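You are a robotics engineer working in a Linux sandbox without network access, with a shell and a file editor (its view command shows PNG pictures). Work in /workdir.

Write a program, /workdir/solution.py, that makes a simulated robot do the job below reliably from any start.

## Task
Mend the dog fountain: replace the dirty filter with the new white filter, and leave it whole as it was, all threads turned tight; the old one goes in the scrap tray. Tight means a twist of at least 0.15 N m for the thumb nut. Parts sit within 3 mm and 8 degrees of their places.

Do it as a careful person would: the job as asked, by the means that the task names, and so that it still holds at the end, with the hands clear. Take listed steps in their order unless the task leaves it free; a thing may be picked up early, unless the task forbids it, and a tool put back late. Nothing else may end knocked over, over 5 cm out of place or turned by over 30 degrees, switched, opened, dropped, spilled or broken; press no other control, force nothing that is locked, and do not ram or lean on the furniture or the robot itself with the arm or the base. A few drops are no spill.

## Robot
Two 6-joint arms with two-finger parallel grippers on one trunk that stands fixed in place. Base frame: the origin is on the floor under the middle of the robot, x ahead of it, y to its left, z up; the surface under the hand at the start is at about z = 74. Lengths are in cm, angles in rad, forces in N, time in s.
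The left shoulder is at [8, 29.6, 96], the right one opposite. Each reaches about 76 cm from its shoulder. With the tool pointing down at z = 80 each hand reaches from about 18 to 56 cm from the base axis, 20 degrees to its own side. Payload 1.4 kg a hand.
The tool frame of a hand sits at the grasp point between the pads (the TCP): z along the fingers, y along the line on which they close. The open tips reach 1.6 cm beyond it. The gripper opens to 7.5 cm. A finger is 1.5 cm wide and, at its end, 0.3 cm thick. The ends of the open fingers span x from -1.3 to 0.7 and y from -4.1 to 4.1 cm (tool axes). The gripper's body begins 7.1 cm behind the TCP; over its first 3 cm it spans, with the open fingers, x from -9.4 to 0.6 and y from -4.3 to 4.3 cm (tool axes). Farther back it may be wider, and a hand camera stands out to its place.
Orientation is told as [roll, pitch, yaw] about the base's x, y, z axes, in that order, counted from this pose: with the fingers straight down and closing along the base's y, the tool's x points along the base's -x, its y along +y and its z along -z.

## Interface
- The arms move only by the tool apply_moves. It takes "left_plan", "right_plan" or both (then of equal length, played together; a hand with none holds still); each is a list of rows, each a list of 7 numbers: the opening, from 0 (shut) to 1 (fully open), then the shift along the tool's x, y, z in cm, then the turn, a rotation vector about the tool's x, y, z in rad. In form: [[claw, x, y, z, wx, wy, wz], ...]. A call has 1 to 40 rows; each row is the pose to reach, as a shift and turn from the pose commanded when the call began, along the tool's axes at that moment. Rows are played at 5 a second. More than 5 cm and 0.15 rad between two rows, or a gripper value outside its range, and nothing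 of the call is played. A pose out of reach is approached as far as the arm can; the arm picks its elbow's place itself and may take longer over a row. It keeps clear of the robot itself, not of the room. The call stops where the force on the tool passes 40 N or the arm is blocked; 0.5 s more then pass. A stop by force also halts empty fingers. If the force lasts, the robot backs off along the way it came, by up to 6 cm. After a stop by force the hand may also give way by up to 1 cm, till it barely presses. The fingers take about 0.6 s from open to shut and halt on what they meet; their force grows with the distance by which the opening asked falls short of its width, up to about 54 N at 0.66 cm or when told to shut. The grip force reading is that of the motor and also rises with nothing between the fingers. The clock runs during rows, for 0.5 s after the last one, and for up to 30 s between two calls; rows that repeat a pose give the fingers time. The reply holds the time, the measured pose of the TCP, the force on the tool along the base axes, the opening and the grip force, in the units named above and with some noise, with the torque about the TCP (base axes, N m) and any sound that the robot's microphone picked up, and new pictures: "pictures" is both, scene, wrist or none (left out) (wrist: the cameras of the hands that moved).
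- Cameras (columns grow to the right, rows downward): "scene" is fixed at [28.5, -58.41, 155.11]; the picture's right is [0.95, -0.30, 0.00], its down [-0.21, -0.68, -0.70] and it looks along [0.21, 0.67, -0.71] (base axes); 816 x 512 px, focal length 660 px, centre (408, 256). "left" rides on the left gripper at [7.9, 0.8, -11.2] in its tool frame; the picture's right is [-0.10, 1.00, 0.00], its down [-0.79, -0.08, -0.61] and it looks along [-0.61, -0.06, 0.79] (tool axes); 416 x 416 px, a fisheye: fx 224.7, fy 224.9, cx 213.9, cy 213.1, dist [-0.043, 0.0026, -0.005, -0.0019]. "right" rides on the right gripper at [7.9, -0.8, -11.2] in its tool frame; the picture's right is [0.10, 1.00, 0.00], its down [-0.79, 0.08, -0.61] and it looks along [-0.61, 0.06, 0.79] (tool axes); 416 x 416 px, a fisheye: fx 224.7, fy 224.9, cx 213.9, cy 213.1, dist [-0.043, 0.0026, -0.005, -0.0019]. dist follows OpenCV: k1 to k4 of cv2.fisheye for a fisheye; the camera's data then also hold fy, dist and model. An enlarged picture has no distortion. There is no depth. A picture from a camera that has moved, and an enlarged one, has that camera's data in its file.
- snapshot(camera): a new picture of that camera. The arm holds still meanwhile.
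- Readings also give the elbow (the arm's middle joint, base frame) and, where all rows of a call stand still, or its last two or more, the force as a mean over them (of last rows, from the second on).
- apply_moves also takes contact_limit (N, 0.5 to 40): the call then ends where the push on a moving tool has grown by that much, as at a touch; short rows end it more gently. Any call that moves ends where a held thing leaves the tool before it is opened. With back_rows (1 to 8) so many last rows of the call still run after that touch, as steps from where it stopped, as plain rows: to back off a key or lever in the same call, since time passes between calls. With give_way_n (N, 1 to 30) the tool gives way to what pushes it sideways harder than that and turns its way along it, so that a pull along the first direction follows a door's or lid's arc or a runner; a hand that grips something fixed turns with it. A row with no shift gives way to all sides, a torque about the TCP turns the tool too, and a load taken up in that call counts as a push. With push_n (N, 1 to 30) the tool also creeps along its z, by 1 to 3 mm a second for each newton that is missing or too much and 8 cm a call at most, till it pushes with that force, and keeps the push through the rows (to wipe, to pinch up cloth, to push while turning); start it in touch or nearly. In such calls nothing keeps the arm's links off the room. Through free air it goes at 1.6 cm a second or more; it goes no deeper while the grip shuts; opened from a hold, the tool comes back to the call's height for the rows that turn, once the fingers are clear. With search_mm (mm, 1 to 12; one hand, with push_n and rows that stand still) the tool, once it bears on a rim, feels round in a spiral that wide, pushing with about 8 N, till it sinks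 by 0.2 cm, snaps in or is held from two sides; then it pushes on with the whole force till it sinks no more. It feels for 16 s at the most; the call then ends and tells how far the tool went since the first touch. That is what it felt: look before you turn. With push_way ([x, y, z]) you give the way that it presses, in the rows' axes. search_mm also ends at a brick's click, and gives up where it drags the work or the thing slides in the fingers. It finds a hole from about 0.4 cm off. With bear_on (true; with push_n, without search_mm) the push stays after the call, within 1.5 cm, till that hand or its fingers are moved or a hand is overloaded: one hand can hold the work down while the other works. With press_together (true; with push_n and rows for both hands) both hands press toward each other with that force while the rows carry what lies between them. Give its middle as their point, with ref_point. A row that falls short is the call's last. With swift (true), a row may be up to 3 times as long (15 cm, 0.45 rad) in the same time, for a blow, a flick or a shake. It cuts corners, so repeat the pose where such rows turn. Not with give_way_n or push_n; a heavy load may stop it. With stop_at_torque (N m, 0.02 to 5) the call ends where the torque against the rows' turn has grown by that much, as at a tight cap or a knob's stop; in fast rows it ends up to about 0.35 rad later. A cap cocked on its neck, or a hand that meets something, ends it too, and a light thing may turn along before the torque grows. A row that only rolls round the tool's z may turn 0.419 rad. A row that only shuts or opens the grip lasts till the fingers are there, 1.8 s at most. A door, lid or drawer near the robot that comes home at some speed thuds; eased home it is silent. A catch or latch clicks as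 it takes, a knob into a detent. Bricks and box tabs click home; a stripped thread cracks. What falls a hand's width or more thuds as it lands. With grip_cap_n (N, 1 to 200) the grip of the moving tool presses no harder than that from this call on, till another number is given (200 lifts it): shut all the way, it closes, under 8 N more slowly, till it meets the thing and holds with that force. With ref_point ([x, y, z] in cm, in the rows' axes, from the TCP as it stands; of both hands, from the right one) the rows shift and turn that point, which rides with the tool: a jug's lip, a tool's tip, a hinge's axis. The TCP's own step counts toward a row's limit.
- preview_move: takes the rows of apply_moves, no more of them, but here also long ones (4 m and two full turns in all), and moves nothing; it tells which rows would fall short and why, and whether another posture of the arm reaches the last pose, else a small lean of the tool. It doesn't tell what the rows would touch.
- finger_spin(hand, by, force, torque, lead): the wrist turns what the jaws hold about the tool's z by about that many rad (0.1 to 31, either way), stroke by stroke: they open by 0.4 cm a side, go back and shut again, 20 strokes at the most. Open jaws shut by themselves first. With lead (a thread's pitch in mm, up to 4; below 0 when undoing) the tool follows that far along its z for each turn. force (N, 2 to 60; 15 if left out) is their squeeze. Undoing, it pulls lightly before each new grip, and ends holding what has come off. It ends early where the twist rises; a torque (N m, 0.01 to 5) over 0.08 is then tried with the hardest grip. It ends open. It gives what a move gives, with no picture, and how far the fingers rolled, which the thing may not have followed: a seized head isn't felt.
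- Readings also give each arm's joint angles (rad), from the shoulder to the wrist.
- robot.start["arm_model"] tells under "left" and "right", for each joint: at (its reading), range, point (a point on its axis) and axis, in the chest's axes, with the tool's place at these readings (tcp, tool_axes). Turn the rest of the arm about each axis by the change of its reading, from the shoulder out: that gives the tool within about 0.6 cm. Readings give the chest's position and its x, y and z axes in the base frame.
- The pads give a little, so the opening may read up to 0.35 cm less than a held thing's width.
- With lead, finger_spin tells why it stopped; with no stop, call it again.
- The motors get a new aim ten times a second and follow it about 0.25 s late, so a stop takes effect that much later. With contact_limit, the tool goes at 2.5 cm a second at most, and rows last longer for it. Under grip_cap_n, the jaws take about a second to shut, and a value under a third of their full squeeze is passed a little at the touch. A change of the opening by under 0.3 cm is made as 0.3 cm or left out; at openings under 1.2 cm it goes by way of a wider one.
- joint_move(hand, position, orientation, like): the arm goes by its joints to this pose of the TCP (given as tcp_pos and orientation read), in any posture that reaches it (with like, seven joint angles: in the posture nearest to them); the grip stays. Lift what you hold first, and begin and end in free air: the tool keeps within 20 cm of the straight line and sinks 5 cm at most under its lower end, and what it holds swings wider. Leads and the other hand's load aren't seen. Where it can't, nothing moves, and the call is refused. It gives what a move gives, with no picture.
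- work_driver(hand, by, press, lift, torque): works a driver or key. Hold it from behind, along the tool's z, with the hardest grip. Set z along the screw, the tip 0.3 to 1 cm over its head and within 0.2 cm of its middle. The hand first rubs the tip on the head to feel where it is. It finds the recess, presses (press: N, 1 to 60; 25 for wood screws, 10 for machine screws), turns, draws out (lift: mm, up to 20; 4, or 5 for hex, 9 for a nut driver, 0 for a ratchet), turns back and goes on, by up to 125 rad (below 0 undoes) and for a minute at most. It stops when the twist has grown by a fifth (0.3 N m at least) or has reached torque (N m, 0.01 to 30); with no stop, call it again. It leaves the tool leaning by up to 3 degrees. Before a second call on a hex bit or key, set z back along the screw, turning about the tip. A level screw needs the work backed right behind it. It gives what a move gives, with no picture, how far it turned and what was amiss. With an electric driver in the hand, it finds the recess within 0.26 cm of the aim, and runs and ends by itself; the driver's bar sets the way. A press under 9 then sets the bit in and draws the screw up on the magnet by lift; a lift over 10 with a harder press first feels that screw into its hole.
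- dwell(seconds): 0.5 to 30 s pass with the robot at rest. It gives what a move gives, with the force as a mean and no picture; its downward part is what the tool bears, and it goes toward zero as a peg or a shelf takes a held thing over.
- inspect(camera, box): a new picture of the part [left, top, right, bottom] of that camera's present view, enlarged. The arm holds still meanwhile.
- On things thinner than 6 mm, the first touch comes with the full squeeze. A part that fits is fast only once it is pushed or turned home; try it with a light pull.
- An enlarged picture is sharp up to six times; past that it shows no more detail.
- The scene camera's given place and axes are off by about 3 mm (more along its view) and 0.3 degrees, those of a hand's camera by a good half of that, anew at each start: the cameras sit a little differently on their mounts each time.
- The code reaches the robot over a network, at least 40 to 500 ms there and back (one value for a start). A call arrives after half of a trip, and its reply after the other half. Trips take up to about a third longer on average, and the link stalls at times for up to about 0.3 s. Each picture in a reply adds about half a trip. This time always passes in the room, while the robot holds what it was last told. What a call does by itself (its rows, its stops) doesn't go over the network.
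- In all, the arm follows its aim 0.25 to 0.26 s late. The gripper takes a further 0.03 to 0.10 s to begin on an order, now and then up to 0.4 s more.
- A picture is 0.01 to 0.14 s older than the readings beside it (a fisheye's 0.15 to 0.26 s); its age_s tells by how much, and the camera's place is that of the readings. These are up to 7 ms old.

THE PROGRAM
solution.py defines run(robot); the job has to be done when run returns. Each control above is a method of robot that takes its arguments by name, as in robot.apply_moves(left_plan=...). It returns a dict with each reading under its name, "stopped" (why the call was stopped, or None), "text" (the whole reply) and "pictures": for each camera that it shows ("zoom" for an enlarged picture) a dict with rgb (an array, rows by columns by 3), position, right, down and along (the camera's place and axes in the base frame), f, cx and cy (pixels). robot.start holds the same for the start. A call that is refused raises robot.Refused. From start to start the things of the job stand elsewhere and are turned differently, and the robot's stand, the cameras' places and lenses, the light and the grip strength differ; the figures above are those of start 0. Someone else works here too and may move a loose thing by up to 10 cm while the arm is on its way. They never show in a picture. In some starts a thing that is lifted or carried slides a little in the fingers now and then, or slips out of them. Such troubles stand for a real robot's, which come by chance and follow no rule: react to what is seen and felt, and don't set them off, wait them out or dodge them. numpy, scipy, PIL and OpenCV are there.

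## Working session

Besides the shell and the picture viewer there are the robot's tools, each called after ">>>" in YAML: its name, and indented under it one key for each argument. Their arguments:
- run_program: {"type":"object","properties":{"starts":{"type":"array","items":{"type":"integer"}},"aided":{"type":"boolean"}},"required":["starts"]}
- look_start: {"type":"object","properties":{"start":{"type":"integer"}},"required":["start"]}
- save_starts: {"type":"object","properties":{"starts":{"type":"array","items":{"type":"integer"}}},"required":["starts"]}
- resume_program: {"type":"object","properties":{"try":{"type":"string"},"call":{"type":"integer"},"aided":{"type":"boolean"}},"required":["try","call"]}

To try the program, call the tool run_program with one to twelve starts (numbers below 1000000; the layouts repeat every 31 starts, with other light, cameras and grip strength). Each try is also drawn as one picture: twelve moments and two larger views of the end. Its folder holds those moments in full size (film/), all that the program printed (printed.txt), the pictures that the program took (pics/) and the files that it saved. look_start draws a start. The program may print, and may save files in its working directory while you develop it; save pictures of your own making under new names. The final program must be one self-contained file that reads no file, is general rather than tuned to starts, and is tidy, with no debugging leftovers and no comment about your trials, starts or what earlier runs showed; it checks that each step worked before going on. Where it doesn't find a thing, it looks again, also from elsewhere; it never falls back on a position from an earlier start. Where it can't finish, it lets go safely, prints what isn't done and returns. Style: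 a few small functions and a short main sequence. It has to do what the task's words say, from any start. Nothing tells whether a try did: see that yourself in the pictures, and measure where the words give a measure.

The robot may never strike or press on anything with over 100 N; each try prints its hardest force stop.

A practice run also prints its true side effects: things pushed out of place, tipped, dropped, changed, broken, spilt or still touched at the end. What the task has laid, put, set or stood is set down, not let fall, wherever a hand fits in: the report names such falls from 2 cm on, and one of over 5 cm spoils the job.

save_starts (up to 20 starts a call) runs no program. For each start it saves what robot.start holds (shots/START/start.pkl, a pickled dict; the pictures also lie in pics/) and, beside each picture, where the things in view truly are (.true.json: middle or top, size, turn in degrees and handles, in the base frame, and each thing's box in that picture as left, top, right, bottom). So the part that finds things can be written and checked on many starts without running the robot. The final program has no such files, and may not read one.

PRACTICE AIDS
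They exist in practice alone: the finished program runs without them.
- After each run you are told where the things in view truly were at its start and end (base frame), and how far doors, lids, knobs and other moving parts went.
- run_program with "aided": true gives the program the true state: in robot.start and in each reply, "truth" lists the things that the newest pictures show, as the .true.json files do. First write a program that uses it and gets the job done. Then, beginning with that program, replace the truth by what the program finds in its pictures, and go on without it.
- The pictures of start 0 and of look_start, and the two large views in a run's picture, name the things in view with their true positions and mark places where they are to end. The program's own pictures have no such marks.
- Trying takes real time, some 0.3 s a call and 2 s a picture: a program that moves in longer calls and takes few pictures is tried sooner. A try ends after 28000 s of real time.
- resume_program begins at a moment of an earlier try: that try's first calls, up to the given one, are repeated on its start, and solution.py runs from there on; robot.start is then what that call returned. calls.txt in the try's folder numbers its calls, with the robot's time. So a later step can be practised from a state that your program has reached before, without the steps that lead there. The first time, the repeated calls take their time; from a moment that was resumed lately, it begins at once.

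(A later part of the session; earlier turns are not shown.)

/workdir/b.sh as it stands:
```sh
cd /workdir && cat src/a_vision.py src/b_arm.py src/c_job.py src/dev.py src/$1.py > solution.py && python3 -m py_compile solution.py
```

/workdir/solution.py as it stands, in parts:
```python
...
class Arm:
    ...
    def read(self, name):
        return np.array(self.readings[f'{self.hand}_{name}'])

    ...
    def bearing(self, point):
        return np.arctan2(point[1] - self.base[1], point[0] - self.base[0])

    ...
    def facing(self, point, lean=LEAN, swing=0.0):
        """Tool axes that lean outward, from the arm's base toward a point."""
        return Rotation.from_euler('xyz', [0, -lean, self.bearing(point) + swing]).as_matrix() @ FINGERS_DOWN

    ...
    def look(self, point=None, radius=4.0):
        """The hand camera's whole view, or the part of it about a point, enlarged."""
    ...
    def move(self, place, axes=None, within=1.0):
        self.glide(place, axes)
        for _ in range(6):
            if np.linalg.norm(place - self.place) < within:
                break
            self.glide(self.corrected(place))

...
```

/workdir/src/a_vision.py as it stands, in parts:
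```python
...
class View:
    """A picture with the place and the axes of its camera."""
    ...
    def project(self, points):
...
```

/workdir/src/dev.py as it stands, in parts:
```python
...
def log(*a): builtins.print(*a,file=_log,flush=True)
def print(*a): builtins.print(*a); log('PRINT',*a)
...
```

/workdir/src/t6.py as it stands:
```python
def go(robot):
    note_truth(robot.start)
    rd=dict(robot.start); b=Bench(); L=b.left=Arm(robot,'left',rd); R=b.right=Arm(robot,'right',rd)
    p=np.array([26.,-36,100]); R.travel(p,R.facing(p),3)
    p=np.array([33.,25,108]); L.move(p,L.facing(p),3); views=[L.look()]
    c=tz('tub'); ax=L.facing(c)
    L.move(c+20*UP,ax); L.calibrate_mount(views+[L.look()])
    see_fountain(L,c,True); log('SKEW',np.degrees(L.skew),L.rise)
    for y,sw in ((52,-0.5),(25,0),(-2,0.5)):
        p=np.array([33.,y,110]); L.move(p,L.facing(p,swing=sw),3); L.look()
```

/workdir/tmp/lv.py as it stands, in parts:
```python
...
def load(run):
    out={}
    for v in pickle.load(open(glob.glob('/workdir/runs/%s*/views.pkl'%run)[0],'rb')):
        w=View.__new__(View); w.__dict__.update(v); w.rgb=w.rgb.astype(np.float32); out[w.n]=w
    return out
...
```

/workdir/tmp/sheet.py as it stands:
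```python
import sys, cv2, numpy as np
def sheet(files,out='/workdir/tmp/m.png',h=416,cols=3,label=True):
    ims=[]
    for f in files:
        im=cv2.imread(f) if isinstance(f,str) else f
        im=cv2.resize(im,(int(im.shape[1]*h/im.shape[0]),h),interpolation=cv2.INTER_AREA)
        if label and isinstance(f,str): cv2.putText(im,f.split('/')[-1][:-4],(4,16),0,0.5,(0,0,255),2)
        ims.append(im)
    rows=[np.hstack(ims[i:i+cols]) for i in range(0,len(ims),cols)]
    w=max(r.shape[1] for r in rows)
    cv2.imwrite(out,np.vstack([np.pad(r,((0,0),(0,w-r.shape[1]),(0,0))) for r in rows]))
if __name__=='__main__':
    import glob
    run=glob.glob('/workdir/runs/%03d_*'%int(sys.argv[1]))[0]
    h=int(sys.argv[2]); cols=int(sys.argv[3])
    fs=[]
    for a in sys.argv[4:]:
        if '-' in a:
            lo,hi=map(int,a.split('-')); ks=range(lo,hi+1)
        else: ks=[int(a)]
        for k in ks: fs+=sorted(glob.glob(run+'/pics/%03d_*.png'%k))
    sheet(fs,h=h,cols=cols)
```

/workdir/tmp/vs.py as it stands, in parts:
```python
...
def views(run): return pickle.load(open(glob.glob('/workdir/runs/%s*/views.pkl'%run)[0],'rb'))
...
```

>>> run_program:
  starts: [1,5,7,9,14,17,20,21,22,24,27,29]
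  aided: true

```text
start 1: the program crashed; ended at 0 s after 0 calls; force stops 0; side effects: none; picture: runs/022_start1/film.png
truly, at the start (base frame, cm): fountain tub middle [52.5, 17.8, 80.3], turned -134.0 degrees; white filter middle [45.5, -5.3, 75.5], turned -163.0 degrees; steel drinking tray middle [52.5, 17.8, 82.7], turned -134.0 degrees; fountain spout middle [52.5, 17.8, 86.1], turned -134.0 degrees; scrap top [65.8, -8.5, 74.4], turned -62.0 degrees; china owl middle [53.5, -6.0, 78.6], turned -79.0 degrees; china duck middle [41.5, 51.9, 77.6], turned -86.0 degrees
truly, at the end (base frame, cm): fountain tub middle [52.5, 17.8, 80.3], turned -134.0 degrees; white filter middle [45.5, -5.3, 75.5], turned -163.0 degrees; steel drinking tray middle [52.5, 17.8, 82.7], turned -134.0 degrees; fountain spout middle [52.5, 17.8, 86.1], turned -134.0 degrees; scrap top [65.8, -8.5, 74.4], turned -62.0 degrees; china owl middle [53.5, -6.0, 78.6], turned -79.0 degrees; china duck middle [41.5, 51.9, 77.6], turned -86.0 degrees
Traceback (most recent call last):
KeyError: 'run'

start 5: the program crashed; ended at 0 s after 0 calls; force stops 0; side effects: none; picture: runs/022_start5/film.png
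truly, at the start (base frame, cm): fountain tub middle [48.8, 36.9, 80.3], turned -121.0 degrees; white filter middle [38.0, 15.6, 75.5], turned 145.0 degrees; steel drinking tray middle [48.8, 36.9, 82.7], turned -121.0 degrees; fountain spout middle [48.8, 36.9, 86.1], turned -121.0 degrees; scrap top [55.0, -4.7, 74.4], turned -121.0 degrees; scrap tray middle [55.0, -4.7, 75.5], turned -121.0 degrees; china duck middle [36.5, 67.0, 77.6], turned -86.0 degrees; china owl middle [48.5, 9.0, 78.6], turned -79.0 degrees
truly, at the end (base frame, cm): fountain tub middle [48.8, 36.9, 80.3], turned -121.0 degrees; white filter middle [38.0, 15.6, 75.5], turned 145.0 degrees; steel drinking tray middle [48.8, 36.9, 82.7], turned -121.0 degrees; fountain spout middle [48.8, 36.9, 86.1], turned -121.0 degrees; scrap top [55.0, -4.7, 74.4], turned -121.0 degrees; scrap tray middle [55.0, -4.7, 75.5], turned -121.0 degrees; china duck middle [36.5, 67.0, 77.6], turned -86.0 degrees; china owl middle [48.5, 9.0, 78.6], turned -79.0 degrees
Traceback (most recent call last):
KeyError: 'run'

start 7: the program crashed; ended at 0 s after 0 calls; force stops 0; side effects: none; picture: runs/022_start7/film.png
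truly, at the start (base frame, cm): fountain tub middle [56.4, 21.9, 80.3], turned -97.0 degrees; white filter middle [50.7, 5.5, 75.5], turned -140.0 degrees; steel drinking tray middle [56.4, 21.9, 82.7], turned -97.0 degrees; fountain spout middle [56.4, 21.9, 86.1], turned -97.0 degrees; scrap top [53.2, -21.7, 74.4], turned -70.0 degrees; china owl middle [53.5, -6.0, 78.6], turned -79.0 degrees; scrap tray middle [53.2, -21.7, 75.5], turned -70.0 degrees; china duck middle [41.5, 51.9, 77.6], turned -86.0 degrees
truly, at the end (base frame, cm): fountain tub middle [56.4, 21.9, 80.3], turned -97.0 degrees; white filter middle [50.7, 5.5, 75.5], turned -140.0 degrees; steel drinking tray middle [56.4, 21.9, 82.7], turned -97.0 degrees; fountain spout middle [56.4, 21.9, 86.1], turned -97.0 degrees; scrap top [53.2, -21.7, 74.4], turned -70.0 degrees; china owl middle [53.5, -6.0, 78.6], turned -79.0 degrees; scrap tray middle [53.2, -21.7, 75.5], turned -70.0 degrees; china duck middle [41.5, 51.9, 77.6], turned -86.0 degrees
Traceback (most recent call last):
KeyError: 'run'

start 9: the program crashed; ended at 0 s after 0 calls; force stops 0; side effects: none; picture: runs/022_start9/film.png
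truly, at the start (base frame, cm): fountain tub middle [48.3, 26.9, 80.3], turned -45.0 degrees; white filter middle [41.5, 4.0, 75.5], turned -90.0 degrees; steel drinking tray middle [48.3, 26.9, 82.7], turned -45.0 degrees; fountain spout middle [48.3, 26.9, 86.1], turned -45.0 degrees; scrap top [60.5, -17.4, 74.4], turned -96.0 degrees; china owl middle [48.5, -1.0, 78.6], turned -79.0 degrees; china duck middle [36.5, 56.9, 77.6], turned -86.0 degrees; scrap tray middle [60.5, -17.4, 75.5], turned -96.0 degrees
truly, at the end (base frame, cm): fountain tub middle [48.3, 26.9, 80.3], turned -45.0 degrees; white filter middle [41.5, 4.0, 75.5], turned -90.0 degrees; steel drinking tray middle [48.3, 26.9, 82.7], turned -45.0 degrees; fountain spout middle [48.3, 26.9, 86.1], turned -45.0 degrees; scrap top [60.5, -17.4, 74.4], turned -96.0 degrees; china owl middle [48.5, -1.0, 78.6], turned -79.0 degrees; china duck middle [36.5, 56.9, 77.6], turned -86.0 degrees; scrap tray middle [60.5, -17.4, 75.5], turned -96.0 degrees
Traceback (most recent call last):
KeyError: 'run'

start 14: the program crashed; ended at 0 s after 0 calls; force stops 0; side effects: none; picture: runs/022_start14/film.png
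truly, at the start (base frame, cm): fountain tub middle [42.9, 29.7, 80.3], turned -69.0 degrees; white filter middle [40.9, 8.7, 75.5], turned 80.0 degrees; steel drinking tray middle [42.9, 29.7, 82.7], turned -69.0 degrees; fountain spout middle [42.9, 29.7, 86.1], turned -69.0 degrees; scrap top [41.5, -13.8, 74.4], turned -84.0 degrees; scrap tray middle [41.5, -13.8, 75.5], turned -84.0 degrees; china duck middle [36.5, 62.0, 77.6], turned -86.0 degrees; china owl middle [48.5, 4.0, 78.6], turned -79.0 degrees
truly, at the end (base frame, cm): fountain tub middle [42.9, 29.7, 80.3], turned -69.0 degrees; white filter middle [40.9, 8.7, 75.5], turned 80.0 degrees; steel drinking tray middle [42.9, 29.7, 82.7], turned -69.0 degrees; fountain spout middle [42.9, 29.7, 86.1], turned -69.0 degrees; scrap top [41.5, -13.8, 74.4], turned -84.0 degrees; scrap tray middle [41.5, -13.8, 75.5], turned -84.0 degrees; china duck middle [36.5, 62.0, 77.6], turned -86.0 degrees; china owl middle [48.5, 4.0, 78.6], turned -79.0 degrees
Traceback (most recent call last):
KeyError: 'run'

start 17: the program crashed; ended at 0 s after 0 calls; force stops 0; side effects: none; picture: runs/022_start17/film.png
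truly, at the start (base frame, cm): fountain tub middle [55.4, 24.4, 80.3], turned -60.0 degrees; white filter middle [44.6, 0.8, 75.5], turned 150.0 degrees; steel drinking tray middle [55.4, 24.4, 82.7], turned -60.0 degrees; fountain spout middle [55.4, 24.4, 86.1], turned -60.0 degrees; scrap top [49.9, -20.2, 74.4], turned -60.0 degrees; china duck middle [41.5, 52.0, 77.6], turned -86.0 degrees; china owl middle [53.5, -6.0, 78.6], turned -79.0 degrees; scrap tray middle [49.9, -20.2, 75.5], turned -60.0 degrees
truly, at the end (base frame, cm): fountain tub middle [55.4, 24.4, 80.3], turned -60.0 degrees; white filter middle [44.6, 0.8, 75.5], turned 150.0 degrees; steel drinking tray middle [55.4, 24.4, 82.7], turned -60.0 degrees; fountain spout middle [55.4, 24.4, 86.1], turned -60.0 degrees; scrap top [49.9, -20.2, 74.4], turned -60.0 degrees; china duck middle [41.5, 52.0, 77.6], turned -86.0 degrees; china owl middle [53.5, -6.0, 78.6], turned -79.0 degrees; scrap tray middle [49.9, -20.2, 75.5], turned -60.0 degrees
Traceback (most recent call last):
KeyError: 'run'

start 20: the program crashed; ended at 0 s after 0 calls; force stops 0; side effects: none; picture: runs/022_start20/film.png
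truly, at the start (base frame, cm): fountain tub middle [41.8, 26.8, 80.3], turned -75.0 degrees; white filter middle [37.8, -1.4, 75.5], turned 78.0 degrees; steel drinking tray middle [41.8, 26.8, 82.7], turned -75.0 degrees; fountain spout middle [41.8, 26.8, 86.1], turned -75.0 degrees; scrap top [60.1, -16.2, 74.4], turned -115.0 degrees; scrap tray middle [60.1, -16.2, 75.5], turned -115.0 degrees; china owl middle [48.5, -1.0, 78.6], turned -79.0 degrees; china duck middle [36.5, 57.0, 77.6], turned -86.0 degrees
truly, at the end (base frame, cm): fountain tub middle [41.8, 26.8, 80.3], turned -75.0 degrees; white filter middle [37.8, -1.4, 75.5], turned 78.0 degrees; steel drinking tray middle [41.8, 26.8, 82.7], turned -75.0 degrees; fountain spout middle [41.8, 26.8, 86.1], turned -75.0 degrees; scrap top [60.1, -16.2, 74.4], turned -115.0 degrees; scrap tray middle [60.1, -16.2, 75.5], turned -115.0 degrees; china owl middle [48.5, -1.0, 78.6], turned -79.0 degrees; china duck middle [36.5, 57.0, 77.6], turned -86.0 degrees
Traceback (most recent call last):
KeyError: 'run'

start 21: the program crashed; ended at 0 s after 0 calls; force stops 0; side effects: none; picture: runs/022_start21/film.png
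truly, at the start (base frame, cm): fountain tub middle [56.1, 19.4, 80.3], turned -59.0 degrees; white filter middle [45.6, -19.6, 75.5], turned 135.0 degrees; steel drinking tray middle [56.1, 19.4, 82.7], turned -59.0 degrees; fountain spout middle [56.1, 19.4, 86.1], turned -59.0 degrees; scrap top [61.1, -20.4, 74.4], turned -117.0 degrees; china owl middle [53.5, -6.0, 78.6], turned -79.0 degrees; china duck middle [41.5, 51.9, 77.6], turned -86.0 degrees; scrap tray middle [61.1, -20.4, 75.5], turned -117.0 degrees
truly, at the end (base frame, cm): fountain tub middle [56.1, 19.4, 80.3], turned -59.0 degrees; white filter middle [45.6, -19.6, 75.5], turned 135.0 degrees; steel drinking tray middle [56.1, 19.4, 82.7], turned -59.0 degrees; fountain spout middle [56.1, 19.4, 86.1], turned -59.0 degrees; scrap top [61.1, -20.4, 74.4], turned -117.0 degrees; china owl middle [53.5, -6.0, 78.6], turned -79.0 degrees; china duck middle [41.5, 51.9, 77.6], turned -86.0 degrees; scrap tray middle [61.1, -20.4, 75.5], turned -117.0 degrees
Traceback (most recent call last):
KeyError: 'run'

start 22: the program crashed; ended at 0 s after 0 calls; force stops 0; side effects: none; picture: runs/022_start22/film.png
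truly, at the start (base frame, cm): fountain tub middle [51.3, 30.3, 80.3], turned -108.0 degrees; white filter middle [56.9, 12.7, 75.5], turned -58.0 degrees; steel drinking tray middle [51.3, 30.3, 82.7], turned -108.0 degrees; fountain spout middle [51.3, 30.3, 86.1], turned -108.0 degrees; scrap top [43.3, -9.0, 74.4], turned -96.0 degrees; scrap tray middle [43.3, -9.0, 75.5], turned -96.0 degrees; china owl middle [48.5, 4.0, 78.6], turned -79.0 degrees; china duck middle [36.5, 62.0, 77.6], turned -86.0 degrees
truly, at the end (base frame, cm): fountain tub middle [51.3, 30.3, 80.3], turned -108.0 degrees; white filter middle [56.9, 12.7, 75.5], turned -58.0 degrees; steel drinking tray middle [51.3, 30.3, 82.7], turned -108.0 degrees; fountain spout middle [51.3, 30.3, 86.1], turned -108.0 degrees; scrap top [43.3, -9.0, 74.4], turned -96.0 degrees; scrap tray middle [43.3, -9.0, 75.5], turned -96.0 degrees; china owl middle [48.5, 4.0, 78.6], turned -79.0 degrees; china duck middle [36.5, 62.0, 77.6], turned -86.0 degrees
Traceback (most recent call last):
KeyError: 'run'

start 24: the program crashed; ended at 0 s after 0 calls; force stops 0; side effects: none; picture: runs/022_start24/film.png
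truly, at the start (base frame, cm): fountain tub middle [52.7, 31.1, 80.3], turned -66.0 degrees; white filter middle [39.6, 6.7, 75.5], turned 42.0 degrees; steel drinking tray middle [52.7, 31.1, 82.7], turned -66.0 degrees; fountain spout middle [52.7, 31.1, 86.1], turned -66.0 degrees; scrap top [51.9, -7.4, 74.4], turned -83.0 degrees; scrap tray middle [51.9, -7.4, 75.5], turned -83.0 degrees; china owl middle [53.5, 9.0, 78.6], turned -79.0 degrees
truly, at the end (base frame, cm): fountain tub middle [52.7, 31.1, 80.3], turned -66.0 degrees; white filter middle [39.6, 6.7, 75.5], turned 42.0 degrees; steel drinking tray middle [52.7, 31.1, 82.7], turned -66.0 degrees; fountain spout middle [52.7, 31.1, 86.1], turned -66.0 degrees; scrap top [51.9, -7.4, 74.4], turned -83.0 degrees; scrap tray middle [51.9, -7.4, 75.5], turned -83.0 degrees; china owl middle [53.5, 9.0, 78.6], turned -79.0 degrees
Traceback (most recent call last):
KeyError: 'run'

start 27: the program crashed; ended at 0 s after 0 calls; force stops 0; side effects: none; picture: runs/022_start27/film.png
truly, at the start (base frame, cm): fountain tub middle [52.2, 20.1, 80.3], turned -119.0 degrees; white filter middle [47.0, 1.6, 75.5], turned 163.0 degrees; steel drinking tray middle [52.2, 20.1, 82.7], turned -119.0 degrees; fountain spout middle [52.2, 20.1, 86.1], turned -119.0 degrees; scrap top [62.6, -16.5, 74.4], turned -59.0 degrees; china owl middle [48.5, -6.0, 78.6], turned -79.0 degrees; china duck middle [36.5, 51.9, 77.6], turned -86.0 degrees; scrap tray middle [62.6, -16.5, 75.5], turned -59.0 degrees
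truly, at the end (base frame, cm): fountain tub middle [52.2, 20.1, 80.3], turned -119.0 degrees; white filter middle [47.0, 1.6, 75.5], turned 163.0 degrees; steel drinking tray middle [52.2, 20.1, 82.7], turned -119.0 degrees; fountain spout middle [52.2, 20.1, 86.1], turned -119.0 degrees; scrap top [62.6, -16.5, 74.4], turned -59.0 degrees; china owl middle [48.5, -6.0, 78.6], turned -79.0 degrees; china duck middle [36.5, 51.9, 77.6], turned -86.0 degrees; scrap tray middle [62.6, -16.5, 75.5], turned -59.0 degrees
Traceback (most recent call last):
KeyError: 'run'

start 29: the program crashed; ended at 0 s after 0 calls; force stops 0; side effects: none; picture: runs/022_start29/film.png
truly, at the start (base frame, cm): fountain tub middle [53.5, 37.0, 80.3], turned -33.0 degrees; white filter middle [35.7, 21.8, 75.5], turned 0.0 degrees; steel drinking tray middle [53.5, 37.0, 82.7], turned -33.0 degrees; fountain spout middle [53.5, 37.0, 86.1], turned -33.0 degrees; scrap top [40.6, -10.5, 74.4], turned -83.0 degrees; scrap tray middle [40.6, -10.5, 75.5], turned -83.0 degrees; china owl middle [48.5, 4.0, 78.6], turned -79.0 degrees; china duck middle [36.5, 62.0, 77.6], turned -86.0 degrees
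truly, at the end (base frame, cm): fountain tub middle [53.5, 37.0, 80.3], turned -33.0 degrees; white filter middle [35.7, 21.8, 75.5], turned 0.0 degrees; steel drinking tray middle [53.5, 37.0, 82.7], turned -33.0 degrees; fountain spout middle [53.5, 37.0, 86.1], turned -33.0 degrees; scrap top [40.6, -10.5, 74.4], turned -83.0 degrees; scrap tray middle [40.6, -10.5, 75.5], turned -83.0 degrees; china owl middle [48.5, 4.0, 78.6], turned -79.0 degrees; china duck middle [36.5, 62.0, 77.6], turned -86.0 degrees
Traceback (most recent call last):
KeyError: 'run'
```

```bash
cd /workdir; python3 - <<'E'
s=open('src/t5.py').read()
i=s.index('def go(robot)')
head=s[:i]; open('src/t5.py','w').write(s[i:])
d=open('src/dev.py').read()
open('src/dev.py','w').write(d+head)
s=open('src/t6.py').read()
s=s.replace("p=np.array([33.,25,108])","p=np.array([30.,25,105])").replace("""    for y,sw in ((52,-0.5),(25,0),(-2,0.5)):
        p=np.array([33.,y,110]); L.move(p,L.facing(p,swing=sw),3); L.look()""","""    for y in (52,26,0):
        p=np.array([29.,y,105]); L.move(p,L.facing(p,swing=-0.8*L.bearing(p)),3); L.look()""")
open('src/t6.py','w').write(s)
E
cat >> b.sh <<'E'
mkdir -p /tmp/chk && cp solution.py /tmp/chk/ && cd /tmp/chk && python3 /workdir/tmp/names.py solution.py && python3 -c "import solution; solution.run; print('built')"
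E
cat > tmp/names.py <<'E'
import sys,ast,builtins,symtable
src=open(sys.argv[1]).read(); top=symtable.symtable(src,'s','exec')
defined={s.get_name() for s in top.get_symbols() if s.is_assigned() or s.is_imported() or s.is_namespace()}|set(dir(builtins))
bad=set(); used=set()
def walk(t):
    for s in t.get_symbols():
        if s.is_referenced() and (s.is_global() or t is top):
            used.add(s.get_name())
            if s.get_name() not in defined: bad.add((t.get_name(),s.get_name()))
        if t is not top and s.is_local() and s.is_assigned() and not s.is_referenced() and not s.get_name().startswith('_') and t.get_type()=='function' and '-v' in sys.argv and not any(c.lookup(s.get_name()).is_free() for c in t.get_children() if s.get_name() in c.get_identifiers()): print('unused local',t.get_name(),s.get_name())
    for c in t.get_children(): walk(c)
walk(top)
if '-v' in sys.argv: print('unused',[s.get_name() for s in top.get_symbols() if s.get_name() not in used])
if bad: print('UNDEFINED',bad); sys.exit(1)
E
sh b.sh t6
```

```text
built
```

>>> run_program:
  starts: [1,5,7,14,17,21,22,27,29]
  aided: true

```text
start 1: the program ran to its end; ended at 34 s after 18 calls; force stops 0; side effects: none; picture: runs/023_start1/film.png
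truly, at the start (base frame, cm): fountain tub middle [52.5, 17.8, 80.3], turned -134.0 degrees; white filter middle [45.5, -5.3, 75.5], turned -163.0 degrees; steel drinking tray middle [52.5, 17.8, 82.7], turned -134.0 degrees; fountain spout middle [52.5, 17.8, 86.1], turned -134.0 degrees; scrap top [65.8, -8.5, 74.4], turned -62.0 degrees; china owl middle [53.5, -6.0, 78.6], turned -79.0 degrees; china duck middle [41.5, 51.9, 77.6], turned -86.0 degrees
truly, at the end (base frame, cm): fountain tub middle [52.5, 17.8, 80.3], turned -134.0 degrees; white filter middle [45.5, -5.3, 75.5], turned -163.0 degrees; steel drinking tray middle [52.5, 17.8, 82.7], turned -134.0 degrees; fountain spout middle [52.5, 17.8, 86.1], turned -134.0 degrees; scrap top [65.8, -8.5, 74.4], turned -62.0 degrees; china owl middle [53.5, -6.0, 78.6], turned -79.0 degrees

start 5: the program ran to its end; ended at 32 s after 19 calls; force stops 0; side effects: none; picture: runs/023_start5/film.png
truly, at the start (base frame, cm): fountain tub middle [48.8, 36.9, 80.3], turned -121.0 degrees; white filter middle [38.0, 15.6, 75.5], turned 145.0 degrees; steel drinking tray middle [48.8, 36.9, 82.7], turned -121.0 degrees; fountain spout middle [48.8, 36.9, 86.1], turned -121.0 degrees; scrap top [55.0, -4.7, 74.4], turned -121.0 degrees; scrap tray middle [55.0, -4.7, 75.5], turned -121.0 degrees; china duck middle [36.5, 67.0, 77.6], turned -86.0 degrees; china owl middle [48.5, 9.0, 78.6], turned -79.0 degrees
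truly, at the end (base frame, cm): fountain tub middle [48.8, 36.9, 80.3], turned -121.0 degrees; white filter middle [38.0, 15.6, 75.5], turned 145.0 degrees; steel drinking tray middle [48.8, 36.9, 82.7], turned -121.0 degrees; fountain spout middle [48.8, 36.9, 86.1], turned -121.0 degrees; scrap top [55.0, -4.7, 74.4], turned -121.0 degrees; china owl middle [48.5, 9.0, 78.6], turned -79.0 degrees; scrap tray middle [55.0, -4.7, 75.5], turned -121.0 degrees

start 7: the program ran to its end; ended at 32 s after 18 calls; force stops 0; side effects: none; picture: runs/023_start7/film.png
truly, at the start (base frame, cm): fountain tub middle [56.4, 21.9, 80.3], turned -97.0 degrees; white filter middle [50.7, 5.5, 75.5], turned -140.0 degrees; steel drinking tray middle [56.4, 21.9, 82.7], turned -97.0 degrees; fountain spout middle [56.4, 21.9, 86.1], turned -97.0 degrees; scrap top [53.2, -21.7, 74.4], turned -70.0 degrees; china owl middle [53.5, -6.0, 78.6], turned -79.0 degrees; scrap tray middle [53.2, -21.7, 75.5], turned -70.0 degrees; china duck middle [41.5, 51.9, 77.6], turned -86.0 degrees
truly, at the end (base frame, cm): fountain tub middle [56.4, 21.9, 80.3], turned -97.0 degrees; white filter middle [50.7, 5.5, 75.5], turned -140.0 degrees; steel drinking tray middle [56.4, 21.9, 82.7], turned -97.0 degrees; fountain spout middle [56.4, 21.9, 86.1], turned -97.0 degrees; scrap top [53.2, -21.7, 74.4], turned -70.0 degrees; china owl middle [53.5, -6.0, 78.6], turned -79.0 degrees; scrap tray middle [53.2, -21.7, 75.5], turned -70.0 degrees

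start 14: the program ran to its end; ended at 33 s after 19 calls; force stops 0; side effects: none; picture: runs/023_start14/film.png
truly, at the start (base frame, cm): fountain tub middle [42.9, 29.7, 80.3], turned -69.0 degrees; white filter middle [40.9, 8.7, 75.5], turned 80.0 degrees; steel drinking tray middle [42.9, 29.7, 82.7], turned -69.0 degrees; fountain spout middle [42.9, 29.7, 86.1], turned -69.0 degrees; scrap top [41.5, -13.8, 74.4], turned -84.0 degrees; scrap tray middle [41.5, -13.8, 75.5], turned -84.0 degrees; china duck middle [36.5, 62.0, 77.6], turned -86.0 degrees; china owl middle [48.5, 4.0, 78.6], turned -79.0 degrees
truly, at the end (base frame, cm): fountain tub middle [42.9, 29.7, 80.3], turned -69.0 degrees; white filter middle [40.9, 8.7, 75.5], turned 80.0 degrees; steel drinking tray middle [42.9, 29.7, 82.7], turned -69.0 degrees; fountain spout middle [42.9, 29.7, 86.1], turned -69.0 degrees; scrap top [41.5, -13.8, 74.4], turned -84.0 degrees; china owl middle [48.5, 4.0, 78.6], turned -79.0 degrees; scrap tray middle [41.5, -13.8, 75.5], turned -84.0 degrees

start 17: the program ran to its end; ended at 34 s after 18 calls; force stops 0; side effects: none; picture: runs/023_start17/film.png
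truly, at the start (base frame, cm): fountain tub middle [55.4, 24.4, 80.3], turned -60.0 degrees; white filter middle [44.6, 0.8, 75.5], turned 150.0 degrees; steel drinking tray middle [55.4, 24.4, 82.7], turned -60.0 degrees; fountain spout middle [55.4, 24.4, 86.1], turned -60.0 degrees; scrap top [49.9, -20.2, 74.4], turned -60.0 degrees; china duck middle [41.5, 52.0, 77.6], turned -86.0 degrees; china owl middle [53.5, -6.0, 78.6], turned -79.0 degrees; scrap tray middle [49.9, -20.2, 75.5], turned -60.0 degrees
truly, at the end (base frame, cm): fountain tub middle [55.4, 24.4, 80.3], turned -60.0 degrees; white filter middle [44.6, 0.8, 75.5], turned 150.0 degrees; steel drinking tray middle [55.4, 24.4, 82.7], turned -60.0 degrees; fountain spout middle [55.4, 24.4, 86.1], turned -60.0 degrees; scrap top [49.9, -20.2, 74.4], turned -60.0 degrees; china owl middle [53.5, -6.0, 78.6], turned -79.0 degrees; scrap tray middle [49.9, -20.2, 75.5], turned -60.0 degrees

start 21: the program ran to its end; ended at 34 s after 18 calls; force stops 0; side effects: none; picture: runs/023_start21/film.png
truly, at the start (base frame, cm): fountain tub middle [56.1, 19.4, 80.3], turned -59.0 degrees; white filter middle [45.6, -19.6, 75.5], turned 135.0 degrees; steel drinking tray middle [56.1, 19.4, 82.7], turned -59.0 degrees; fountain spout middle [56.1, 19.4, 86.1], turned -59.0 degrees; scrap top [61.1, -20.4, 74.4], turned -117.0 degrees; china owl middle [53.5, -6.0, 78.6], turned -79.0 degrees; china duck middle [41.5, 51.9, 77.6], turned -86.0 degrees; scrap tray middle [61.1, -20.4, 75.5], turned -117.0 degrees
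truly, at the end (base frame, cm): fountain tub middle [56.1, 19.4, 80.3], turned -59.0 degrees; white filter middle [45.6, -19.6, 75.5], turned 135.0 degrees; steel drinking tray middle [56.1, 19.4, 82.7], turned -59.0 degrees; fountain spout middle [56.1, 19.4, 86.1], turned -59.0 degrees; scrap top [61.1, -20.4, 74.4], turned -117.0 degrees; china owl middle [53.5, -6.0, 78.6], turned -79.0 degrees

start 22: the program ran to its end; ended at 38 s after 19 calls; force stops 0; side effects: none; picture: runs/023_start22/film.png
truly, at the start (base frame, cm): fountain tub middle [51.3, 30.3, 80.3], turned -108.0 degrees; white filter middle [56.9, 12.7, 75.5], turned -58.0 degrees; steel drinking tray middle [51.3, 30.3, 82.7], turned -108.0 degrees; fountain spout middle [51.3, 30.3, 86.1], turned -108.0 degrees; scrap top [43.3, -9.0, 74.4], turned -96.0 degrees; scrap tray middle [43.3, -9.0, 75.5], turned -96.0 degrees; china owl middle [48.5, 4.0, 78.6], turned -79.0 degrees; china duck middle [36.5, 62.0, 77.6], turned -86.0 degrees
truly, at the end (base frame, cm): fountain tub middle [51.3, 30.3, 80.3], turned -108.0 degrees; white filter middle [56.9, 12.7, 75.5], turned -58.0 degrees; steel drinking tray middle [51.3, 30.3, 82.7], turned -108.0 degrees; fountain spout middle [51.3, 30.3, 86.1], turned -108.0 degrees; scrap top [43.3, -9.0, 74.4], turned -96.0 degrees; china owl middle [48.5, 4.0, 78.6], turned -79.0 degrees; scrap tray middle [43.3, -9.0, 75.5], turned -96.0 degrees

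start 27: the program ran to its end; ended at 34 s after 18 calls; force stops 0; side effects: none; picture: runs/023_start27/film.png
truly, at the start (base frame, cm): fountain tub middle [52.2, 20.1, 80.3], turned -119.0 degrees; white filter middle [47.0, 1.6, 75.5], turned 163.0 degrees; steel drinking tray middle [52.2, 20.1, 82.7], turned -119.0 degrees; fountain spout middle [52.2, 20.1, 86.1], turned -119.0 degrees; scrap top [62.6, -16.5, 74.4], turned -59.0 degrees; china owl middle [48.5, -6.0, 78.6], turned -79.0 degrees; china duck middle [36.5, 51.9, 77.6], turned -86.0 degrees; scrap tray middle [62.6, -16.5, 75.5], turned -59.0 degrees
truly, at the end (base frame, cm): fountain tub middle [52.2, 20.1, 80.3], turned -119.0 degrees; white filter middle [47.0, 1.6, 75.5], turned 163.0 degrees; steel drinking tray middle [52.2, 20.1, 82.7], turned -119.0 degrees; fountain spout middle [52.2, 20.1, 86.1], turned -119.0 degrees; scrap top [62.6, -16.5, 74.4], turned -59.0 degrees; china owl middle [48.5, -6.0, 78.6], turned -79.0 degrees

start 29: the program ran to its end; ended at 33 s after 19 calls; force stops 0; side effects: none; picture: runs/023_start29/film.png
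truly, at the start (base frame, cm): fountain tub middle [53.5, 37.0, 80.3], turned -33.0 degrees; white filter middle [35.7, 21.8, 75.5], turned 0.0 degrees; steel drinking tray middle [53.5, 37.0, 82.7], turned -33.0 degrees; fountain spout middle [53.5, 37.0, 86.1], turned -33.0 degrees; scrap top [40.6, -10.5, 74.4], turned -83.0 degrees; scrap tray middle [40.6, -10.5, 75.5], turned -83.0 degrees; china owl middle [48.5, 4.0, 78.6], turned -79.0 degrees; china duck middle [36.5, 62.0, 77.6], turned -86.0 degrees
truly, at the end (base frame, cm): fountain tub middle [53.5, 37.0, 80.3], turned -33.0 degrees; white filter middle [35.7, 21.8, 75.5], turned 0.0 degrees; steel drinking tray middle [53.5, 37.0, 82.7], turned -33.0 degrees; fountain spout middle [53.5, 37.0, 86.1], turned -33.0 degrees; scrap top [40.6, -10.5, 74.4], turned -83.0 degrees; china owl middle [48.5, 4.0, 78.6], turned -79.0 degrees; scrap tray middle [40.6, -10.5, 75.5], turned -83.0 degrees
```

```bash
cd /workdir/tmp; grep -h -E "SKEW|reach" ../runs/023_*/log.txt | cut -c1-200; cat > q.py <<'E'
from lv import *
ims=[]
for s in (1,5,17,22,29):
    V=load('023_start%d/'%s if 0 else '023_start%d'%s) if 0 else None
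def ld(s):
    out=[]
    for v in pickle.load(open('/workdir/runs/023_start%d/views.pkl'%s,'rb')):
        w=View.__new__(View); w.__dict__.update(v); w.rgb=w.rgb.astype(np.float32); out.append(w)
    return out
G=np.stack(np.meshgrid(np.arange(80,20,-0.33),np.arange(80,-45,-0.33),[74.0],indexing='ij'),-1)[:,:,0]
for s in (1,5,17,22,29):
    for v in ld(s)[-3:]:
        uv=v.project(G).astype(np.float32)
        ims.append(cv2.remap(v.rgb.astype(np.uint8)[:,:,::-1],uv[...,0],uv[...,1],cv2.INTER_LINEAR))
cv2.imwrite('m.png',np.vstack([np.hstack(ims[i:i+3]) for i in range(0,len(ims),3)]))
E
python3 q.py
```

```text
SKEW [0.25 0.51 0.  ] 0.1988992371852305
SKEW [1.48 0.92 0.  ] 0.18110902433983256
SKEW [2.26 1.03 0.  ] 0.17461990467086252
SKEW [0.05 1.11 0.  ] 0.0755334423259626
SKEW [-0.91  1.82  0.  ] 0.022779986283524067
SKEW [-4.51 -5.01  0.  ] 1.1979840994606548
SKEW [-1.39  4.62  0.  ] -0.4593097749665702
SKEW [-0.47  2.76  0.  ] -0.12214905843478618
SKEW [-0.59  0.51  0.  ] 0.2591301761616194
```

View /workdir/tmp/m.png

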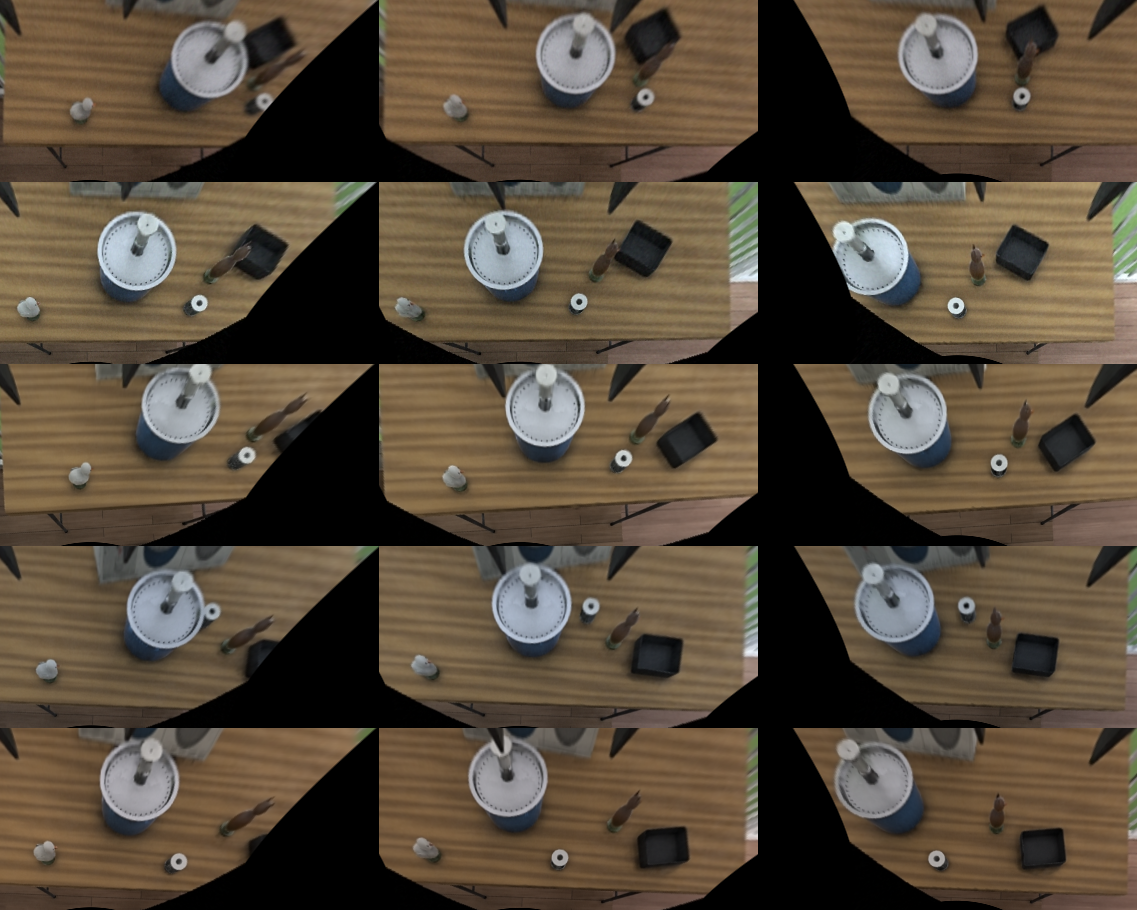

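```bash
cd /workdir/tmp; cat >> lv.py <<'E'
def ld(run,s):
    out=[]
    for v in pickle.load(open('/workdir/runs/%s_start%d/views.pkl'%(run,s),'rb')):
        w=View.__new__(View); w.__dict__.update(v); w.rgb=w.rgb.astype(np.float32); out.append(w)
    return out
E
cat > q.py <<'E'
from lv import *
G=np.stack(np.meshgrid(np.arange(76,18,-0.5),np.arange(80,-45,-0.5),[74.0],indexing='ij'),-1)[:,:,0]
def feat(v):
    uv=v.project(G).astype(np.float32)
    rgb=cv2.remap(cv2.GaussianBlur(v.rgb,(0,0),1.0),uv[...,0],uv[...,1],cv2.INTER_LINEAR)
    r,g,b=np.moveaxis(np.log(rgb+10),2,0)
    return rgb,np.dstack([r-g,g-b,g])
rows=[]
for s in (1,5,7,17,22,29):
    V=ld('023',s)[-3:]; v=V[1]
    rgb,f=feat(v)
    ok=rgb.max(2)>20
    m=np.median(f[ok&(G[...,0]>32)&(G[...,0]<65)],0)
    d=f-m
    show=lambda a,k:cv2.cvtColor(np.clip(128+k*a,0,255).astype(np.uint8),cv2.COLOR_GRAY2BGR)
    rows.append(np.hstack([rgb.astype(np.uint8)[:,:,::-1],show(d[...,0],900),show(d[...,1],600),show(d[...,2],200),show(d[...,1]-d[...,0],400),show(d[...,0]+0.25*d[...,2],900)]))
    print(s,m)
cv2.imwrite('m.png',np.vstack(rows))
E
python3 q.py
```

```text
1 [0.23 0.31 4.61]
5 [0.15 0.29 4.71]
7 [0.23 0.34 4.56]
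17 [0.19 0.31 4.71]
22 [0.16 0.26 4.65]
29 [0.24 0.32 4.54]
```

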